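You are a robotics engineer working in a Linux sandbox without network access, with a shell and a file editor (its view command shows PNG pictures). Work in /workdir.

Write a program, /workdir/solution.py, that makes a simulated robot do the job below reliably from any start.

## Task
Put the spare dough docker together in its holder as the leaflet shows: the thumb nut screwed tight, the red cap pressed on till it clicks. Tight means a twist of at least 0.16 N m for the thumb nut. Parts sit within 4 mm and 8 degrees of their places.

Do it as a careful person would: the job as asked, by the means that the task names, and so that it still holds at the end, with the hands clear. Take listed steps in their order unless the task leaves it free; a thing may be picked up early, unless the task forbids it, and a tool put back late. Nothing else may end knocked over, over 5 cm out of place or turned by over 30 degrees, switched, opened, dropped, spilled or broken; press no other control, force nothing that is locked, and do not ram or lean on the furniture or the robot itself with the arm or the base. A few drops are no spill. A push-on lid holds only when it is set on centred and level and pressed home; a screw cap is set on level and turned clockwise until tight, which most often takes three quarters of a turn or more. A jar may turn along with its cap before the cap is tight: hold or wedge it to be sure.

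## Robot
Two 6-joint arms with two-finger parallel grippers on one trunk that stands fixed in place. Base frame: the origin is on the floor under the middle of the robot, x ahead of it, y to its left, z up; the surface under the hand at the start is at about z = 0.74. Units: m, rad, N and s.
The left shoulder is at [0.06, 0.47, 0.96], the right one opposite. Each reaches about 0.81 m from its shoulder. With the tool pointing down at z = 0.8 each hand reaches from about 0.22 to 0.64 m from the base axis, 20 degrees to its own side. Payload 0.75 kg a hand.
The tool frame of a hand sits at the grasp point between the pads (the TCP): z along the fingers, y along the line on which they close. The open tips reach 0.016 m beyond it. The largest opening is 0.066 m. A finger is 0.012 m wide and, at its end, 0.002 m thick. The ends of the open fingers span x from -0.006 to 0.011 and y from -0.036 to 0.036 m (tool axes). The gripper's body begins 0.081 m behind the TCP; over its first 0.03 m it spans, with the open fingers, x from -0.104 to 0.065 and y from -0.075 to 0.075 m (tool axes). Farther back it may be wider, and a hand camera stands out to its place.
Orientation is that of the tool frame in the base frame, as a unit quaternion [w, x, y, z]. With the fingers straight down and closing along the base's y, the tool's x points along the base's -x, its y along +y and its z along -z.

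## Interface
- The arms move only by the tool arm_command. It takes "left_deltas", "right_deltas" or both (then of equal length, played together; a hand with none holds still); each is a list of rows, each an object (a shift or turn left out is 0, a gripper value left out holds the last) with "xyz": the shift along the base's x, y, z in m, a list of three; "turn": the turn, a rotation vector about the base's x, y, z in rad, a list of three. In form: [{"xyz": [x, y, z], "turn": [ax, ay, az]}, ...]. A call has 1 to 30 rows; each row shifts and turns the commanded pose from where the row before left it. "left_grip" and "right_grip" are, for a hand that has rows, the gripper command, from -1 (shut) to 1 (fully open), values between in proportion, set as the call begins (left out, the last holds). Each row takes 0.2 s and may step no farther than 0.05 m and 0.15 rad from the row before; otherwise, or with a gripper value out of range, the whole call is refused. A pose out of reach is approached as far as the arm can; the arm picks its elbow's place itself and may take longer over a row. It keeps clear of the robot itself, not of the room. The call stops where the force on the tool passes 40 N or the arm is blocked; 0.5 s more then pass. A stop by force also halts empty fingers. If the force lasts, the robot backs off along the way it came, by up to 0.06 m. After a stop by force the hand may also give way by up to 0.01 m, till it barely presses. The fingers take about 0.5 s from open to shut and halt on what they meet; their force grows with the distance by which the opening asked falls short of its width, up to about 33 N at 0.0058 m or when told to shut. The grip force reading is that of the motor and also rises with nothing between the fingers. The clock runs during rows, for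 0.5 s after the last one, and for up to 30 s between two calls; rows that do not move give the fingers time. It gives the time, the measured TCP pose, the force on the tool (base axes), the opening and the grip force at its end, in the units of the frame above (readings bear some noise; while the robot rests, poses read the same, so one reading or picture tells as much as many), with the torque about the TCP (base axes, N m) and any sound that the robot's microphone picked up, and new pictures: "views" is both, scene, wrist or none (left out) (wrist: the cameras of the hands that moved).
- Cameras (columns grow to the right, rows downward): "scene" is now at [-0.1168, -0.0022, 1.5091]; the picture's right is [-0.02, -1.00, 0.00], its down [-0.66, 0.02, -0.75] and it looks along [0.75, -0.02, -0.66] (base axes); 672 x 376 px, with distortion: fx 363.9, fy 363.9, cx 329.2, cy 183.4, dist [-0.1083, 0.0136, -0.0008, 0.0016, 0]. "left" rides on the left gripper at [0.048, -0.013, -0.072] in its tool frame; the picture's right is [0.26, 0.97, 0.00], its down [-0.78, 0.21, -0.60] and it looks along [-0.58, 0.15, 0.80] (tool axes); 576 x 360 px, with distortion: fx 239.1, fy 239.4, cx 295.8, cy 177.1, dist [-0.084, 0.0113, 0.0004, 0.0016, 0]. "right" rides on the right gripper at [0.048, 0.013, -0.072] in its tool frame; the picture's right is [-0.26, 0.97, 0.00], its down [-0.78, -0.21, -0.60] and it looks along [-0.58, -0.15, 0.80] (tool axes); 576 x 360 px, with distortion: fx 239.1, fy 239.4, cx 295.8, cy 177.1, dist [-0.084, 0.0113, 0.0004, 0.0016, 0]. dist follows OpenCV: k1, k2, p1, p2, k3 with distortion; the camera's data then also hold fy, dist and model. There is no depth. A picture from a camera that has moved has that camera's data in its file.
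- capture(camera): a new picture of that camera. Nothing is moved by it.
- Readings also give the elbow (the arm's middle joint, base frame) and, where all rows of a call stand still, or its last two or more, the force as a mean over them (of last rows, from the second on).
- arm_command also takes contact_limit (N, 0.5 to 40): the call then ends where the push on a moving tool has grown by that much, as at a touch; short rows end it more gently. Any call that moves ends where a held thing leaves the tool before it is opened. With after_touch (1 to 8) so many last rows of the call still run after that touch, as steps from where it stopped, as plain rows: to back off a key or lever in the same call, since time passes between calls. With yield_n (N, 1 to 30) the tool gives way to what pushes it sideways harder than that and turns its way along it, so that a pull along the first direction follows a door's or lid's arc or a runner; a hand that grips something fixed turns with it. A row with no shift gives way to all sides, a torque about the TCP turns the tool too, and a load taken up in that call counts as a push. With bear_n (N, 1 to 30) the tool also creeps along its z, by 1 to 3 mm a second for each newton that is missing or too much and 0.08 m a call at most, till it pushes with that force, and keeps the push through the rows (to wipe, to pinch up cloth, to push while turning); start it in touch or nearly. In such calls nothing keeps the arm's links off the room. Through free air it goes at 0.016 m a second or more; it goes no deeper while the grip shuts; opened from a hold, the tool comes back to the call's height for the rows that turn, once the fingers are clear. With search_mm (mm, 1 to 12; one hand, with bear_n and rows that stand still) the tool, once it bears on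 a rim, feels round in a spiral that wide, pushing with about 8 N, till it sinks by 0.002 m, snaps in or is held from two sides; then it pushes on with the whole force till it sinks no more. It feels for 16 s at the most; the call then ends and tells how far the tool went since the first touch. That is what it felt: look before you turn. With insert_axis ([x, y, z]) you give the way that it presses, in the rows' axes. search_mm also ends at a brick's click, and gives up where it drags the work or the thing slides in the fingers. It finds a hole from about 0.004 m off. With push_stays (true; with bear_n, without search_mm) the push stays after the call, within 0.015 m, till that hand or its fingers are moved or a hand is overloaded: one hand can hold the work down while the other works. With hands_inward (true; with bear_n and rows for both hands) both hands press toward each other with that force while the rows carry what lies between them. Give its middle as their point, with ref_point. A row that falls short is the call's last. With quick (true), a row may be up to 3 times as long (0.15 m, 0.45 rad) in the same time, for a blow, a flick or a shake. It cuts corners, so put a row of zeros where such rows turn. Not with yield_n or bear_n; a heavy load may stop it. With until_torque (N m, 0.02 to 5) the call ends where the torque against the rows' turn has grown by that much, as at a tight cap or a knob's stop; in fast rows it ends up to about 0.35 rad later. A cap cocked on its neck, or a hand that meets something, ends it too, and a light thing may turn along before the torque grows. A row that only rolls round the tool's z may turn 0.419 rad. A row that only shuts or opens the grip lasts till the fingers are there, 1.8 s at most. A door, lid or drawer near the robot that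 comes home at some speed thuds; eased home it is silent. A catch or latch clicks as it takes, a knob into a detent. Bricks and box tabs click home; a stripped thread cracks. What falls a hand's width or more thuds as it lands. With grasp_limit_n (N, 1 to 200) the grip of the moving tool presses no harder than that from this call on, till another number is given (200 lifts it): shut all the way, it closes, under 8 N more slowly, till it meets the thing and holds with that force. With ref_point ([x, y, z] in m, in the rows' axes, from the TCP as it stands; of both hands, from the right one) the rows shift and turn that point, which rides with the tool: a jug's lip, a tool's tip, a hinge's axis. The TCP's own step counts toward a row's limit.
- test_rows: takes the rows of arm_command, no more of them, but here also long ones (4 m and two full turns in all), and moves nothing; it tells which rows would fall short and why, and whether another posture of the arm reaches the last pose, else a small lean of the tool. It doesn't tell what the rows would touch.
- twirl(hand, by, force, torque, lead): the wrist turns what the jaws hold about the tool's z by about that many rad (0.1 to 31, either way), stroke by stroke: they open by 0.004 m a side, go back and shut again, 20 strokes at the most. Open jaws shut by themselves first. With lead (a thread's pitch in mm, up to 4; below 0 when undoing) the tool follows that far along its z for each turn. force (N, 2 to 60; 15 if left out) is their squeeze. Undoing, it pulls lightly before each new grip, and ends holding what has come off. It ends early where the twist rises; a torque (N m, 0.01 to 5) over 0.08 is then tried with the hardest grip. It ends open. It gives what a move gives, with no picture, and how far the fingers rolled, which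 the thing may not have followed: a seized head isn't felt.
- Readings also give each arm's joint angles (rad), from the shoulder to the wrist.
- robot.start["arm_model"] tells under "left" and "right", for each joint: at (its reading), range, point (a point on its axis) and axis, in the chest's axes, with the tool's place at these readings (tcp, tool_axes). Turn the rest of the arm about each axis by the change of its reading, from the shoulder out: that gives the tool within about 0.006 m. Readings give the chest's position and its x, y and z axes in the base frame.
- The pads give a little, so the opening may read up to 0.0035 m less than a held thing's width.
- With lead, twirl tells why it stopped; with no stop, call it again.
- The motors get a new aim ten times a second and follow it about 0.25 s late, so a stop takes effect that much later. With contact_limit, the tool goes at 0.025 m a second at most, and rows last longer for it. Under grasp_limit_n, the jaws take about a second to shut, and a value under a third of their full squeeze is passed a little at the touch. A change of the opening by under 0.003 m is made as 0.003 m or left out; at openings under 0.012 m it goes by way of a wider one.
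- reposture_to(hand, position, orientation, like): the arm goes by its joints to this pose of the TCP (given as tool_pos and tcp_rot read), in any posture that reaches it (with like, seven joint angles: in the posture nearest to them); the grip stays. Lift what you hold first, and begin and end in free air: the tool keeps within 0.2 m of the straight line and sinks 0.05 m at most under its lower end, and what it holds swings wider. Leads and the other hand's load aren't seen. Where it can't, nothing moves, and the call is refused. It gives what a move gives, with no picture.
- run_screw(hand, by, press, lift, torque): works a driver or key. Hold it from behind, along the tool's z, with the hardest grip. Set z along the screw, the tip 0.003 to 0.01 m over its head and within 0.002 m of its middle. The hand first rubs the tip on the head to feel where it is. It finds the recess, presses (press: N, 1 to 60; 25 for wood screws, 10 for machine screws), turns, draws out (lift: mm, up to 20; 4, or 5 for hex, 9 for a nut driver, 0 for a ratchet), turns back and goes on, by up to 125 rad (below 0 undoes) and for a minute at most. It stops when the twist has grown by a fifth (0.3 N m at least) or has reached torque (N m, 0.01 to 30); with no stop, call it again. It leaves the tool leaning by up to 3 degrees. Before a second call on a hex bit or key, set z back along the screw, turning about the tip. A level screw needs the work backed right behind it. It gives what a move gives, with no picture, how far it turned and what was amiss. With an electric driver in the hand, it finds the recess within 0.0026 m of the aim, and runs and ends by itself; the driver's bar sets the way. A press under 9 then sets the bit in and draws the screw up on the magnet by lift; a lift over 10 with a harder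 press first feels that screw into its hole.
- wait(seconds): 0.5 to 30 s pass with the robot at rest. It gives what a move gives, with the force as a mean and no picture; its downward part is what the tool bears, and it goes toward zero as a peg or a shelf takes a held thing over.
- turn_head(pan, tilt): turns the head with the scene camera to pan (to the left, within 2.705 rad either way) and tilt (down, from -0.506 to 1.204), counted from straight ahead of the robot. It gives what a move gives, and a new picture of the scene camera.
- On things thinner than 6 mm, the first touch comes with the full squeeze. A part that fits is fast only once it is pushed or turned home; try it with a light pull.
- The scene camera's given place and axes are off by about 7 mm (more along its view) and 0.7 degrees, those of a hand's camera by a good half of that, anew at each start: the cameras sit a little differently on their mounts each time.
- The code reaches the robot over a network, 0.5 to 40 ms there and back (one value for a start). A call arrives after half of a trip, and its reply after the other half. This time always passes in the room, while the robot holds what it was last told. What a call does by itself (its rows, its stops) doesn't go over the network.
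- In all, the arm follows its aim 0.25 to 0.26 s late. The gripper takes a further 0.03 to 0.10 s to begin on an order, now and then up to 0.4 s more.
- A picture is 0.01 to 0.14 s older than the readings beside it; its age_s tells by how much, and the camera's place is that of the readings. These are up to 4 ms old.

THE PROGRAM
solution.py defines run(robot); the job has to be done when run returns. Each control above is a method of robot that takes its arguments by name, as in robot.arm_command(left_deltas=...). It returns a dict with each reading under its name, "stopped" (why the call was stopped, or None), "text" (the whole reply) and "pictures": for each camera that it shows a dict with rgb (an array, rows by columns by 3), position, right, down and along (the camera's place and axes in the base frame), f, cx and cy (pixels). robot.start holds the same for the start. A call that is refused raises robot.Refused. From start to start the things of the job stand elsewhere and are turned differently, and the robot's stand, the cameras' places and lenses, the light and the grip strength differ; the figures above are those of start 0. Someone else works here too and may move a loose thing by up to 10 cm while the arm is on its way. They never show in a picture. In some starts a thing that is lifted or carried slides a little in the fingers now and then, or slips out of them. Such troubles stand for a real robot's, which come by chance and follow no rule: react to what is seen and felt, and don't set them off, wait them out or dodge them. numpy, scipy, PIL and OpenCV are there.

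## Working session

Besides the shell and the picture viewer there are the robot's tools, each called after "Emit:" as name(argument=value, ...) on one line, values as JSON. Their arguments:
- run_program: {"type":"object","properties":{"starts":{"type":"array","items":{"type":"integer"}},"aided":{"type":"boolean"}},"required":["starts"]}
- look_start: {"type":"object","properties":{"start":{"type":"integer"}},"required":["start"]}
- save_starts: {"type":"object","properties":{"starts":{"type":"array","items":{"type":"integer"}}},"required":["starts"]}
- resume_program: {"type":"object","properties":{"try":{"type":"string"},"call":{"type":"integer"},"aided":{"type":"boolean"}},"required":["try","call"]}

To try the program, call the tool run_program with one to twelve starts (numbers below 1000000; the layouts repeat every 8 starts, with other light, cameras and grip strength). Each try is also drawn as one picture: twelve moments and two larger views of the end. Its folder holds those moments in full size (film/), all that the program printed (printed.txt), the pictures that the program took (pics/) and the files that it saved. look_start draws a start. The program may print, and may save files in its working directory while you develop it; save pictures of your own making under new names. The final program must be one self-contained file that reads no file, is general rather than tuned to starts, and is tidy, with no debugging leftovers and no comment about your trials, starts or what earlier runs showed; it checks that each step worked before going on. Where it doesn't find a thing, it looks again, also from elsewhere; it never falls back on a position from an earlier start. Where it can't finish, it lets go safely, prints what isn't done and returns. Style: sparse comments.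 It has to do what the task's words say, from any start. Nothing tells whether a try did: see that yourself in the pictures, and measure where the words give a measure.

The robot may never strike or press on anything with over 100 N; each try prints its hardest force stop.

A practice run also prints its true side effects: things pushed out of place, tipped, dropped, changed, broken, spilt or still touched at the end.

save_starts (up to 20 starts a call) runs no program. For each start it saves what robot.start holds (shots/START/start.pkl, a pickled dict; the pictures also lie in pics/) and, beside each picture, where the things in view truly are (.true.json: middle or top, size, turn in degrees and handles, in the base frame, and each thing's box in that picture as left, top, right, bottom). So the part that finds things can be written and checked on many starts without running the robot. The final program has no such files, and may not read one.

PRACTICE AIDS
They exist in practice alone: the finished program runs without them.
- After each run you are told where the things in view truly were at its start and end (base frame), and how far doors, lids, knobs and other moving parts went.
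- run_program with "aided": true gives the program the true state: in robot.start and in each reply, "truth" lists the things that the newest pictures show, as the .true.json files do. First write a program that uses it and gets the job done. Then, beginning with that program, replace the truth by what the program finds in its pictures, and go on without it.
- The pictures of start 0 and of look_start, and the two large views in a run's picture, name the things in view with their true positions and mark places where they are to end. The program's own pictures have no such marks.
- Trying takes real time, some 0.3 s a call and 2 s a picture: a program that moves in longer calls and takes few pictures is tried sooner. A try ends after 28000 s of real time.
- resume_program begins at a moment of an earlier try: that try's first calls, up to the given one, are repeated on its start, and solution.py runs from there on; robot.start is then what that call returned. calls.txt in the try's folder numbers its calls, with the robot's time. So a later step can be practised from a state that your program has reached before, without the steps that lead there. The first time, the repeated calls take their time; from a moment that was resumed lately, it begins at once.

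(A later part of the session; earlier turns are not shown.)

Emit:
run_program(starts=[200,201,202,203,204,205,206,207,208,209,210,211])

```text
start 200: the program ran to its end; ended at 1054 s after 755 calls; force stops 0; side effects: none; picture: runs/031_start200/film.png
truly, at the start (base frame, m): brass bush middle [0.665, -0.129, 0.744], turned -69.0 degrees; spiked wheel middle [0.421, 0.05, 0.745], turned -72.0 degrees; wheel spacer middle [0.48, -0.126, 0.744], turned -65.0 degrees; spiked wheel middle [0.421, 0.158, 0.745], turned -59.0 degrees; wheel spacer middle [0.548, -0.141, 0.744], turned -106.0 degrees; spiked wheel middle [0.475, 0.254, 0.745], turned -92.0 degrees; wheel spacer middle [0.518, -0.361, 0.744], turned -82.0 degrees; spiked wheel middle [0.525, 0.021, 0.745], turned -48.0 degrees; wheel spacer middle [0.535, -0.207, 0.744], turned -79.0 degrees; spiked wheel middle [0.563, 0.134, 0.745], turned -75.0 degrees; wheel spacer middle [0.59, -0.275, 0.744], turned -83.0 degrees; spiked wheel middle [0.6, 0.237, 0.745], turned -36.0 degrees; brass bush middle [0.607, -0.228, 0.744], turned -76.0 degrees; thumb nut middle [0.356, -0.3, 0.746], turned -129.0 degrees; axle cap middle [0.547, -0.299, 0.748], turned -114.0 degrees; docker frame middle [0.626, -0.07, 0.838], turned -90.0 degrees
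truly, at the end (base frame, m): brass bush middle [0.536, -0.071, 0.893], turned -89.0 degrees; spiked wheel middle [0.535, -0.07, 0.79], turned -63.0 degrees; wheel spacer middle [0.536, -0.07, 0.799], turned -65.0 degrees; spiked wheel middle [0.535, -0.071, 0.827], turned -64.0 degrees; wheel spacer middle [0.536, -0.071, 0.837], turned -116.0 degrees; spiked wheel middle [0.535, -0.071, 0.865], turned -122.0 degrees; wheel spacer middle [0.536, -0.071, 0.874], turned -55.0 degrees; spiked wheel middle [0.535, -0.071, 0.809], turned -65.0 degrees; wheel spacer middle [0.535, -0.071, 0.818], turned -70.0 degrees; spiked wheel middle [0.535, -0.071, 0.846], turned -90.0 degrees; wheel spacer middle [0.535, -0.071, 0.856], turned -57.0 degrees; spiked wheel middle [0.536, -0.071, 0.884], turned -55.0 degrees; thumb nut middle [0.535, -0.071, 0.906], turned -121.0 degrees; axle cap middle [0.535, -0.071, 0.923], turned -97.0 degrees; docker frame middle [0.626, -0.07, 0.838], turned -90.0 degrees
The docker is together: the nut is tight and the cap has clicked.

start 201: the program ran to its end; ended at 1117 s after 813 calls; force stops 0; side effects: none; picture: runs/031_start201/film.png
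truly, at the start (base frame, m): brass bush middle [0.647, -0.11, 0.744], turned -117.0 degrees; spiked wheel middle [0.453, 0.054, 0.745], turned -116.0 degrees; wheel spacer middle [0.438, -0.065, 0.744], turned -87.0 degrees; spiked wheel middle [0.463, 0.176, 0.745], turned -105.0 degrees; wheel spacer middle [0.381, -0.038, 0.744], turned -103.0 degrees; spiked wheel middle [0.478, 0.386, 0.745], turned -43.0 degrees; wheel spacer middle [0.391, -0.153, 0.744], turned -60.0 degrees; spiked wheel middle [0.58, 0.123, 0.745], turned -75.0 degrees; wheel spacer middle [0.5, -0.108, 0.744], turned -34.0 degrees; spiked wheel middle [0.586, 0.241, 0.745], turned -38.0 degrees; wheel spacer middle [0.55, -0.088, 0.744], turned -78.0 degrees; spiked wheel middle [0.583, 0.391, 0.745], turned -50.0 degrees; brass bush middle [0.597, -0.043, 0.744], turned -88.0 degrees; thumb nut middle [0.522, -0.32, 0.746], turned -118.0 degrees; axle cap middle [0.6, -0.242, 0.748], turned -68.0 degrees; docker frame middle [0.626, 0.03, 0.838], turned -90.0 degrees
truly, at the end (base frame, m): brass bush middle [0.536, 0.029, 0.893], turned -75.0 degrees; spiked wheel middle [0.535, 0.03, 0.79], turned -113.0 degrees; spiked wheel middle [0.535, 0.029, 0.809], turned -118.0 degrees; spiked wheel middle [0.535, 0.029, 0.884], turned -80.0 degrees; wheel spacer middle [0.535, 0.029, 0.874], turned -48.0 degrees; spiked wheel middle [0.535, 0.029, 0.846], turned -79.0 degrees; wheel spacer middle [0.536, 0.029, 0.856], turned -32.0 degrees; spiked wheel middle [0.536, 0.03, 0.827], turned -50.0 degrees; spiked wheel middle [0.535, 0.029, 0.865], turned -87.0 degrees; thumb nut middle [0.535, 0.029, 0.906], turned -90.0 degrees; axle cap middle [0.535, 0.029, 0.923], turned -44.0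 degrees; dough docker leaflet middle [0.805, 0.3, 0.873], turned -105.0 degrees
The docker is together: the nut is tight and the cap has clicked.

start 202: the program ran to its end; ended at 1150 s after 791 calls; force stops 0; side effects: none; picture: runs/031_start202/film.png
truly, at the start (base frame, m): brass bush middle [0.467, 0.029, 0.744], turned -51.0 degrees; spiked wheel middle [0.449, 0.152, 0.745], turned -50.0 degrees; wheel spacer middle [0.54, -0.201, 0.744], turned -104.0 degrees; spiked wheel middle [0.467, 0.251, 0.745], turned -53.0 degrees; wheel spacer middle [0.423, -0.099, 0.744], turned -69.0 degrees; spiked wheel middle [0.405, 0.363, 0.745], turned -57.0 degrees; wheel spacer middle [0.529, -0.296, 0.744], turned -84.0 degrees; spiked wheel middle [0.68, 0.198, 0.745], turned -61.0 degrees; wheel spacer middle [0.515, -0.05, 0.744], turned -96.0 degrees; spiked wheel middle [0.586, 0.199, 0.745], turned -59.0 degrees; wheel spacer middle [0.444, -0.047, 0.744], turned -45.0 degrees; spiked wheel middle [0.613, 0.326, 0.745], turned -20.0 degrees; brass bush middle [0.653, -0.098, 0.744], turned -82.0 degrees; thumb nut middle [0.362, -0.185, 0.746], turned -107.0 degrees; axle cap middle [0.644, -0.313, 0.748], turned -66.0 degrees; docker frame middle [0.626, 0.03, 0.838], turned -90.0 degrees
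truly, at the end (base frame, m): spiked wheel middle [0.535, 0.031, 0.79], turned -58.0 degrees; wheel spacer middle [0.536, 0.031, 0.856], turned -97.0 degrees; spiked wheel middle [0.536, 0.031, 0.827], turned -61.0 degrees; spiked wheel middle [0.535, 0.03, 0.865], turned -89.0 degrees; wheel spacer middle [0.535, 0.03, 0.874], turned -62.0 degrees; spiked wheel middle [0.535, 0.03, 0.884], turned -51.0 degrees; spiked wheel middle [0.535, 0.031, 0.809], turned -87.0 degrees; spiked wheel middle [0.536, 0.031, 0.846], turned -61.0 degrees; brass bush middle [0.535, 0.031, 0.893], turned -62.0 degrees; thumb nut middle [0.536, 0.031, 0.906], turned -87.0 degrees; axle cap middle [0.536, 0.031, 0.923], turned -18.0 degrees
The docker is together: the nut is tight and the cap has clicked.

start 203: the program ran to its end; ended at 1092 s after 793 calls; force stops 0; side effects: none; picture: runs/031_start203/film.png
truly, at the start (base frame, m): brass bush middle [0.527, -0.029, 0.744], turned -101.0 degrees; spiked wheel middle [0.419, 0.128, 0.745], turned -104.0 degrees; wheel spacer middle [0.583, -0.196, 0.744], turned -107.0 degrees; spiked wheel middle [0.446, 0.261, 0.745], turned -94.0 degrees; wheel spacer middle [0.49, -0.118, 0.744], turned -109.0 degrees; spiked wheel middle [0.361, 0.281, 0.745], turned -43.0 degrees; wheel spacer middle [0.397, -0.189, 0.744], turned -67.0 degrees; spiked wheel middle [0.512, 0.139, 0.745], turned -77.0 degrees; wheel spacer middle [0.485, -0.056, 0.744], turned -61.0 degrees; spiked wheel middle [0.638, 0.197, 0.745], turned -74.0 degrees; wheel spacer middle [0.426, -0.057, 0.744], turned -42.0 degrees; spiked wheel middle [0.589, 0.382, 0.745], turned -47.0 degrees; brass bush middle [0.663, -0.17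, 0.744], turned -100.0 degrees; thumb nut middle [0.525, -0.24, 0.746], turned -93.0 degrees; axle cap middle [0.557, -0.147, 0.748], turned -86.0 degrees; docker frame middle [0.626, 0.03, 0.838], turned -90.0 degrees
truly, at the end (base frame, m): brass bush middle [0.536, 0.032, 0.893], turned -131.0 degrees; spiked wheel middle [0.536, 0.031, 0.809], turned -90.0 degrees; wheel spacer middle [0.536, 0.031, 0.874], turned -73.0 degrees; spiked wheel middle [0.535, 0.031, 0.827], turned -120.0 degrees; spiked wheel middle [0.536, 0.031, 0.865], turned -59.0 degrees; wheel spacer middle [0.536, 0.031, 0.856], turned -51.0 degrees; spiked wheel middle [0.535, 0.031, 0.79], turned -84.0 degrees; spiked wheel middle [0.535, 0.031, 0.846], turned -96.0 degrees; spiked wheel middle [0.536, 0.032, 0.884], turned -86.0 degrees; thumb nut middle [0.536, 0.031, 0.906], turned -74.0 degrees; axle cap middle [0.536, 0.032, 0.923], turned -87.0 degrees
The docker is together: the nut is tight and the cap has clicked.

start 204: the program ran to its end; ended at 1135 s after 793 calls; force stops 0; side effects: none; picture: runs/031_start204/film.png
truly, at the start (base frame, m): brass bush middle [0.607, -0.146, 0.744], turned -80.0 degrees; spiked wheel middle [0.428, 0.047, 0.745], turned -95.0 degrees; wheel spacer middle [0.468, -0.086, 0.744], turned -97.0 degrees; spiked wheel middle [0.426, 0.132, 0.745], turned -56.0 degrees; wheel spacer middle [0.467, -0.274, 0.744], turned -92.0 degrees; spiked wheel middle [0.473, 0.275, 0.745], turned -71.0 degrees; wheel spacer middle [0.395, -0.199, 0.744], turned -107.0 degrees; spiked wheel middle [0.671, 0.095, 0.745], turned -68.0 degrees; wheel spacer middle [0.517, -0.198, 0.744], turned -61.0 degrees; spiked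 wheel middle [0.527, 0.11, 0.745], turned -42.0 degrees; wheel spacer middle [0.666, -0.158, 0.744], turned -79.0 degrees; spiked wheel middle [0.607, 0.237, 0.745], turned -35.0 degrees; brass bush middle [0.578, -0.223, 0.744], turned -97.0 degrees; thumb nut middle [0.577, -0.325, 0.746], turned -80.0 degrees; axle cap middle [0.687, -0.236, 0.748], turned -102.0 degrees; docker frame middle [0.626, -0.07, 0.838], turned -90.0 degrees
truly, at the end (base frame, m): brass bush middle [0.535, -0.071, 0.893], turned -58.0 degrees; spiked wheel middle [0.535, -0.07, 0.79], turned -95.0 degrees; wheel spacer middle [0.535, -0.07, 0.799], turned -101.0 degrees; spiked wheel middle [0.535, -0.07, 0.809], turned -64.0 degrees; wheel spacer middle [0.535, -0.071, 0.856], turned -74.0 degrees; spiked wheel middle [0.535, -0.071, 0.884], turned -84.0 degrees; wheel spacer middle [0.535, -0.07, 0.837], turned -89.0 degrees; spiked wheel middle [0.535, -0.07, 0.846], turned -89.0 degrees; wheel spacer middle [0.535, -0.07, 0.818], turned -43.0 degrees; spiked wheel middle [0.535, -0.07, 0.827], turned -50.0 degrees; wheel spacer middle [0.535, -0.071, 0.874], turned -78.0 degrees; spiked wheel middle [0.535, -0.071, 0.865], turned -62.0 degrees; thumb nut middle [0.535, -0.071, 0.906], turned -58.0 degrees; axle cap middle [0.535, -0.071, 0.923], turned -96.0 degrees; docker frame middle [0.626, -0.071, 0.838], turned -90.0 degrees
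The docker is together: the nut is tight and the cap has clicked.

start 205: the program ran to its end; ended at 1103 s after 779 calls; force stops 0; side effects: none; picture: runs/031_start205/film.png
truly, at the start (base frame, m): brass bush middle [0.615, -0.198, 0.744], turned -68.0 degrees; spiked wheel middle [0.4, -0.062, 0.745], turned -100.0 degrees; wheel spacer middle [0.527, -0.137, 0.744], turned -114.0 degrees; spiked wheel middle [0.451, 0.126, 0.745], turned -83.0 degrees; wheel spacer middle [0.478, -0.182, 0.744], turned -114.0 degrees; spiked wheel middle [0.393, 0.228, 0.745], turned -60.0 degrees; wheel spacer middle [0.513, -0.339, 0.744], turned -69.0 degrees; spiked wheel middle [0.518, 0.027, 0.745], turned -62.0 degrees; wheel spacer middle [0.637, -0.268, 0.744], turned -67.0 degrees; spiked wheel middle [0.545, 0.158, 0.745], turned -21.0 degrees; wheel spacer middle [0.563, -0.237, 0.744], turned -75.0 degrees; spiked wheel middle [0.542, 0.265, 0.745], turned -18.0 degrees; brass bush middle [0.695, -0.258, 0.744], turned -91.0 degrees; thumb nut middle [0.599, -0.441, 0.746], turned -100.0 degrees; axle cap middle [0.656, -0.377, 0.748], turned -70.0 degrees
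truly, at the end (base frame, m): spiked wheel middle [0.535, -0.07, 0.79], turned -125.0 degrees; wheel spacer middle [0.535, -0.07, 0.818], turned -125.0 degrees; spiked wheel middle [0.535, -0.07, 0.809], turned -95.0 degrees; wheel spacer middle [0.535, -0.07, 0.799], turned -105.0 degrees; spiked wheel middle [0.535, -0.07, 0.865], turned -66.0 degrees; wheel spacer middle [0.535, -0.07, 0.856], turned -47.0 degrees; spiked wheel middle [0.535, -0.07, 0.846], turned -95.0 degrees; wheel spacer middle [0.535, -0.07, 0.874], turned -27.0 degrees; spiked wheel middle [0.535, -0.07, 0.827], turned -35.0 degrees; wheel spacer middle [0.535, -0.07, 0.837], turned -65.0 degrees; spiked wheel middle [0.535, -0.07, 0.884], turned -26.0 degrees; brass bush middle [0.535, -0.07, 0.893], turned -34.0 degrees; thumb nut middle [0.535, -0.07, 0.906], turned -66.0 degrees; axle cap middle [0.535, -0.07, 0.923], turned -29.0 degrees; dough docker leaflet middle [0.784, 0.249, 0.873], turned -101.0 degrees; docker frame middle [0.626, -0.07, 0.838], turned -90.0 degrees
The docker is together: the nut is tight and the cap has clicked.

start 206: the program ran to its end; ended at 626 s after 510 calls; force stops 0; side effects: none; picture: runs/031_start206/film.png
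truly, at the start (base frame, m): brass bush middle [0.626, -0.134, 0.744], turned -108.0 degrees; spiked wheel middle [0.393, -0.028, 0.745], turned -84.0 degrees; wheel spacer middle [0.418, -0.125, 0.744], turned -81.0 degrees; spiked wheel middle [0.474, 0.062, 0.745], turned -70.0 degrees; wheel spacer middle [0.367, -0.168, 0.744], turned -56.0 degrees; spiked wheel middle [0.347, 0.133, 0.745], turned -69.0 degrees; wheel spacer middle [0.471, -0.27, 0.744], turned -94.0 degrees; spiked wheel middle [0.602, 0.019, 0.745], turned -53.0 degrees; wheel spacer middle [0.645, -0.189, 0.744], turned -55.0 degrees; spiked wheel middle [0.473, 0.157, 0.745], turned -53.0 degrees; wheel spacer middle [0.494, -0.141, 0.744], turned -45.0 degrees; spiked wheel middle [0.653, 0.299, 0.745], turned -42.0 degrees; brass bush middle [0.625, -0.307, 0.744], turned -85.0 degrees; thumb nut middle [0.392, -0.378, 0.746], turned -122.0 degrees; axle cap middle [0.588, -0.421, 0.748], turned -94.0 degrees; docker frame middle [0.626, -0.07, 0.838], turned -90.0 degrees
truly, at the end (base frame, m): spiked wheel middle [0.535, -0.071, 0.79], turned -95.0 degrees; wheel spacer middle [0.534, -0.071, 0.818], turned -88.0 degrees; spiked wheel middle [0.534, -0.071, 0.809], turned -65.0 degrees; wheel spacer middle [0.534, -0.071, 0.837], turned -64.0 degrees; spiked wheel middle [0.535, -0.071, 0.846], turned -65.0 degrees; wheel spacer middle [0.535, -0.071, 0.856], turned -83.0 degrees; spiked wheel middle [0.668, 0.055, 0.745], turned -56.0 degrees; wheel spacer middle [0.534, -0.072, 0.874], turned -29.0 degrees; spiked wheel middle [0.534, -0.071, 0.827], turned -63.0 degrees; wheel spacer middle [0.534, -0.071, 0.799], turned -42.0 degrees; spiked wheel middle [0.534, -0.072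, 0.865], turned -65.0 degrees; brass bush middle [0.625, -0.307, 0.744], turned -85.0 degrees; thumb nut middle [0.392, -0.378, 0.746], turned -122.0 degrees; axle cap middle [0.588, -0.421, 0.748], turned -94.0 degrees; docker frame middle [0.625, -0.07, 0.838], turned -89.0 degrees
Stopped: the wheel was not found within reach. Not done: wheel, bush, nut, cap.

start 207: the program ran to its end; ended at 1119 s after 806 calls; force stops 0; side effects: none; picture: runs/031_start207/film.png
truly, at the start (base frame, m): brass bush middle [0.599, -0.068, 0.744], turned -123.0 degrees; spiked wheel middle [0.44, 0.075, 0.745], turned -119.0 degrees; wheel spacer middle [0.453, -0.044, 0.744], turned -96.0 degrees; spiked wheel middle [0.452, 0.182, 0.745], turned -113.0 degrees; wheel spacer middle [0.423, -0.166, 0.744], turned -50.0 degrees; spiked wheel middle [0.459, 0.345, 0.745], turned -30.0 degrees; wheel spacer middle [0.374, -0.162, 0.744], turned -41.0 degrees; spiked wheel middle [0.651, 0.118, 0.745], turned -91.0 degrees; wheel spacer middle [0.537, -0.103, 0.744], turned -38.0 degrees; spiked wheel middle [0.544, 0.233, 0.745], turned -44.0 degrees; wheel spacer middle [0.42, -0.088, 0.744], turned -47.0 degrees; spiked wheel middle [0.606, 0.373, 0.745], turned -22.0 degrees; brass bush middle [0.592, -0.197, 0.744], turned -70.0 degrees; thumb nut middle [0.448, -0.279, 0.746], turned -58.0 degrees; axle cap middle [0.545, -0.27, 0.748], turned -53.0 degrees; docker frame middle [0.626, 0.03, 0.838], turned -90.0 degrees
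truly, at the end (base frame, m): spiked wheel middle [0.535, 0.03, 0.79], turned -117.0 degrees; spiked wheel middle [0.535, 0.03, 0.809], turned -120.0 degrees; wheel spacer middle [0.535, 0.03, 0.874], turned -29.0 degrees; spiked wheel middle [0.535, 0.03, 0.865], turned -55.0 degrees; wheel spacer middle [0.535, 0.03, 0.856], turned -25.0 degrees; spiked wheel middle [0.535, 0.03, 0.846], turned -74.0 degrees; spiked wheel middle [0.535, 0.03, 0.827], turned -56.0 degrees; wheel spacer middle [0.535, 0.03, 0.837], turned -45.0 degrees; spiked wheel middle [0.535, 0.03, 0.884], turned -29.0 degrees; brass bush middle [0.535, 0.03, 0.893], turned 4.0 degrees; thumb nut middle [0.535, 0.03, 0.906], turned -38.0 degrees; axle cap middle [0.535, 0.03, 0.923], turned -30.0 degrees
The docker is together: the nut is tight and the cap has clicked.

start 208: the program ran to its end; ended at 1147 s after 847 calls; force stops 0; side effects: none; picture: runs/031_start208/film.png
truly, at the start (base frame, m): spiked wheel middle [0.421, 0.05, 0.745], turned -72.0 degrees; wheel spacer middle [0.48, -0.126, 0.744], turned -65.0 degrees; spiked wheel middle [0.421, 0.158, 0.745], turned -59.0 degrees; wheel spacer middle [0.548, -0.141, 0.744], turned -106.0 degrees; spiked wheel middle [0.475, 0.254, 0.745], turned -92.0 degrees; wheel spacer middle [0.518, -0.361, 0.744], turned -82.0 degrees; spiked wheel middle [0.525, 0.021, 0.745], turned -48.0 degrees; wheel spacer middle [0.535, -0.207, 0.744], turned -79.0 degrees; spiked wheel middle [0.563, 0.134, 0.745], turned -75.0 degrees; wheel spacer middle [0.59, -0.275, 0.744], turned -83.0 degrees; spiked wheel middle [0.6, 0.237, 0.745], turned -36.0 degrees; brass bush middle [0.607, -0.228, 0.744], turned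 -76.0 degrees; thumb nut middle [0.356, -0.3, 0.746], turned -129.0 degrees; axle cap middle [0.547, -0.299, 0.748], turned -114.0 degrees; docker frame middle [0.626, -0.07, 0.838], turned -90.0 degrees
truly, at the end (base frame, m): brass bush middle [0.536, -0.071, 0.893], turned -86.0 degrees; spiked wheel middle [0.536, -0.07, 0.809], turned -64.0 degrees; spiked wheel middle [0.536, -0.071, 0.827], turned -67.0 degrees; wheel spacer middle [0.536, -0.071, 0.837], turned -107.0 degrees; spiked wheel middle [0.536, -0.071, 0.865], turned -126.0 degrees; wheel spacer middle [0.536, -0.071, 0.874], turned -56.0 degrees; spiked wheel middle [0.536, -0.07, 0.79], turned -52.0 degrees; wheel spacer middle [0.535, -0.07, 0.818], turned -69.0 degrees; spiked wheel middle [0.536, -0.071, 0.846], turned -82.0 degrees; wheel spacer middle [0.536, -0.071, 0.856], turned -56.0 degrees; spiked wheel middle [0.536, -0.071, 0.884], turned -56.0 degrees; thumb nut middle [0.535, -0.071, 0.906], turned -121.0 degrees; axle cap middle [0.535, -0.071, 0.923], turned -93.0 degrees; docker frame middle [0.626, -0.07, 0.838], turned -90.0 degrees
The docker is together: the nut is tight and the cap has clicked.

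start 209: the program ran to its end; ended at 1281 s after 930 calls; force stops 0; side effects: none; picture: runs/031_start209/film.png
truly, at the start (base frame, m): brass bush middle [0.647, -0.11, 0.744], turned -117.0 degrees; spiked wheel middle [0.453, 0.054, 0.745], turned -116.0 degrees; wheel spacer middle [0.438, -0.065, 0.744], turned -87.0 degrees; spiked wheel middle [0.463, 0.176, 0.745], turned -105.0 degrees; wheel spacer middle [0.381, -0.038, 0.744], turned -103.0 degrees; spiked wheel middle [0.478, 0.386, 0.745], turned -43.0 degrees; wheel spacer middle [0.391, -0.153, 0.744], turned -60.0 degrees; spiked wheel middle [0.58, 0.123, 0.745], turned -75.0 degrees; wheel spacer middle [0.5, -0.108, 0.744], turned -34.0 degrees; spiked wheel middle [0.586, 0.241, 0.745], turned -38.0 degrees; wheel spacer middle [0.55, -0.088, 0.744], turned -78.0 degrees; spiked wheel middle [0.583, 0.391, 0.745], turned -50.0 degrees; brass bush middle [0.597, -0.043, 0.744], turned -88.0 degrees; thumb nut middle [0.522, -0.32, 0.746], turned -118.0 degrees; axle cap middle [0.6, -0.242, 0.748], turned -68.0 degrees; docker frame middle [0.626, 0.03, 0.838], turned -90.0 degrees
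truly, at the end (base frame, m): brass bush middle [0.535, 0.028, 0.893], turned -113.0 degrees; spiked wheel middle [0.535, 0.029, 0.79], turned -118.0 degrees; spiked wheel middle [0.535, 0.029, 0.809], turned -104.0 degrees; spiked wheel middle [0.535, 0.029, 0.884], turned -53.0 degrees; wheel spacer middle [0.535, 0.029, 0.874], turned -53.0 degrees; spiked wheel middle [0.535, 0.029, 0.846], turned -58.0 degrees; wheel spacer middle [0.535, 0.029, 0.856], turned -42.0 degrees; spiked wheel middle [0.535, 0.029, 0.827], turned -56.0 degrees; spiked wheel middle [0.535, 0.029, 0.865], turned -90.0 degrees; thumb nut middle [0.535, 0.029, 0.906], turned -90.0 degrees; axle cap middle [0.535, 0.029, 0.923], turned -58.0 degrees; dough docker leaflet middle [0.805, 0.3, 0.873], turned -105.0 degrees
The docker is together: the nut is tight and the cap has clicked.

start 210: the program ran to its end; ended at 1082 s after 753 calls; force stops 0; side effects: none; picture: runs/031_start210/film.png
truly, at the start (base frame, m): brass bush middle [0.467, 0.029, 0.744], turned -51.0 degrees; spiked wheel middle [0.449, 0.152, 0.745], turned -50.0 degrees; wheel spacer middle [0.54, -0.201, 0.744], turned -104.0 degrees; spiked wheel middle [0.467, 0.251, 0.745], turned -53.0 degrees; wheel spacer middle [0.423, -0.099, 0.744], turned -69.0 degrees; spiked wheel middle [0.405, 0.363, 0.745], turned -57.0 degrees; wheel spacer middle [0.529, -0.296, 0.744], turned -84.0 degrees; spiked wheel middle [0.68, 0.198, 0.745], turned -61.0 degrees; wheel spacer middle [0.515, -0.05, 0.744], turned -96.0 degrees; spiked wheel middle [0.586, 0.199, 0.745], turned -59.0 degrees; wheel spacer middle [0.444, -0.047, 0.744], turned -45.0 degrees; spiked wheel middle [0.613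, 0.326, 0.745], turned -20.0 degrees; brass bush middle [0.653, -0.098, 0.744], turned -82.0 degrees; thumb nut middle [0.362, -0.185, 0.746], turned -107.0 degrees; axle cap middle [0.644, -0.313, 0.748], turned -66.0 degrees; docker frame middle [0.626, 0.03, 0.838], turned -90.0 degrees
truly, at the end (base frame, m): spiked wheel middle [0.535, 0.03, 0.79], turned -61.0 degrees; spiked wheel middle [0.535, 0.03, 0.827], turned -54.0 degrees; wheel spacer middle [0.535, 0.031, 0.856], turned -39.0 degrees; spiked wheel middle [0.535, 0.031, 0.865], turned -79.0 degrees; wheel spacer middle [0.535, 0.031, 0.874], turned -49.0 degrees; spiked wheel middle [0.535, 0.031, 0.884], turned -49.0 degrees; spiked wheel middle [0.535, 0.03, 0.809], turned -79.0 degrees; spiked wheel middle [0.535, 0.03, 0.846], turned -58.0 degrees; brass bush middle [0.535, 0.031, 0.893], turned -50.0 degrees; thumb nut middle [0.535, 0.031, 0.906], turned -86.0 degrees; axle cap middle [0.535, 0.031, 0.923], turned -22.0 degrees
The docker is together: the nut is tight and the cap has clicked.

start 211: the program ran to its end; ended at 1106 s after 792 calls; force stops 0; side effects: none; picture: runs/031_start211/film.png
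truly, at the start (base frame, m): brass bush middle [0.527, -0.029, 0.744], turned -101.0 degrees; spiked wheel middle [0.419, 0.128, 0.745], turned -104.0 degrees; wheel spacer middle [0.583, -0.196, 0.744], turned -107.0 degrees; spiked wheel middle [0.446, 0.261, 0.745], turned -94.0 degrees; wheel spacer middle [0.49, -0.118, 0.744], turned -109.0 degrees; spiked wheel middle [0.361, 0.281, 0.745], turned -43.0 degrees; wheel spacer middle [0.397, -0.189, 0.744], turned -67.0 degrees; spiked wheel middle [0.512, 0.139, 0.745], turned -77.0 degrees; wheel spacer middle [0.485, -0.056, 0.744], turned -61.0 degrees; spiked wheel middle [0.638, 0.197, 0.745], turned -74.0 degrees; wheel spacer middle [0.426, -0.057, 0.744], turned -42.0 degrees; spiked wheel middle [0.589, 0.382, 0.745], turned -47.0 degrees; brass bush middle [0.663, -0.17, 0.744], turned -100.0 degrees; thumb nut middle [0.525, -0.24, 0.746], turned -93.0 degrees; axle cap middle [0.557, -0.147, 0.748], turned -86.0 degrees
truly, at the end (base frame, m): brass bush middle [0.535, 0.029, 0.893], turned -130.0 degrees; spiked wheel middle [0.535, 0.03, 0.809], turned -72.0 degrees; wheel spacer middle [0.536, 0.029, 0.856], turned -71.0 degrees; spiked wheel middle [0.535, 0.03, 0.827], turned -118.0 degrees; wheel spacer middle [0.536, 0.029, 0.874], turned -68.0 degrees; spiked wheel middle [0.536, 0.029, 0.846], turned -56.0 degrees; spiked wheel middle [0.536, 0.03, 0.79], turned -86.0 degrees; spiked wheel middle [0.535, 0.029, 0.865], turned -87.0 degrees; spiked wheel middle [0.535, 0.03, 0.884], turned -84.0 degrees; thumb nut middle [0.536, 0.03, 0.906], turned -73.0 degrees; axle cap middle [0.536, 0.029, 0.923], turned -89.0 degrees
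The docker is together: the nut is tight and the cap has clicked.
```

```bash
cd /workdir; ls runs/031_start206 runs/031_start206/pics | head -20; ls runs/031_start206/pics | wc -l; awk '{print $4}' runs/031_start206/calls.txt | tail -130 | uniq -c | head -30 | tr '\n' ';'
```

```text
runs/031_start206:
calls.txt
film
film.png
pics
printed.txt
solution.py

runs/031_start206/pics:
000_left.json
000_left.png
000_right.json
000_right.png
000_scene.json
000_scene.png
003_scene.json
003_scene.png
007_left.json
007_left.png
011_left.json
190
      2 reposture_to;      1 capture;      1 arm_command;      2 reposture_to;      1 wait;      1 capture;      1 arm_command;      1 wait;      1 capture;     11 arm_command;      1 wait;      1 capture;      1 arm_command;      1 wait;      1 capture;      8 arm_command;      1 wait;      1 capture;      1 arm_command;      2 reposture_to;      1 capture;      1 arm_command;      2 reposture_to;      1 wait;      1 capture;      1 arm_command;      1 wait;      1 capture;     10 arm_command;      1 wait;
```

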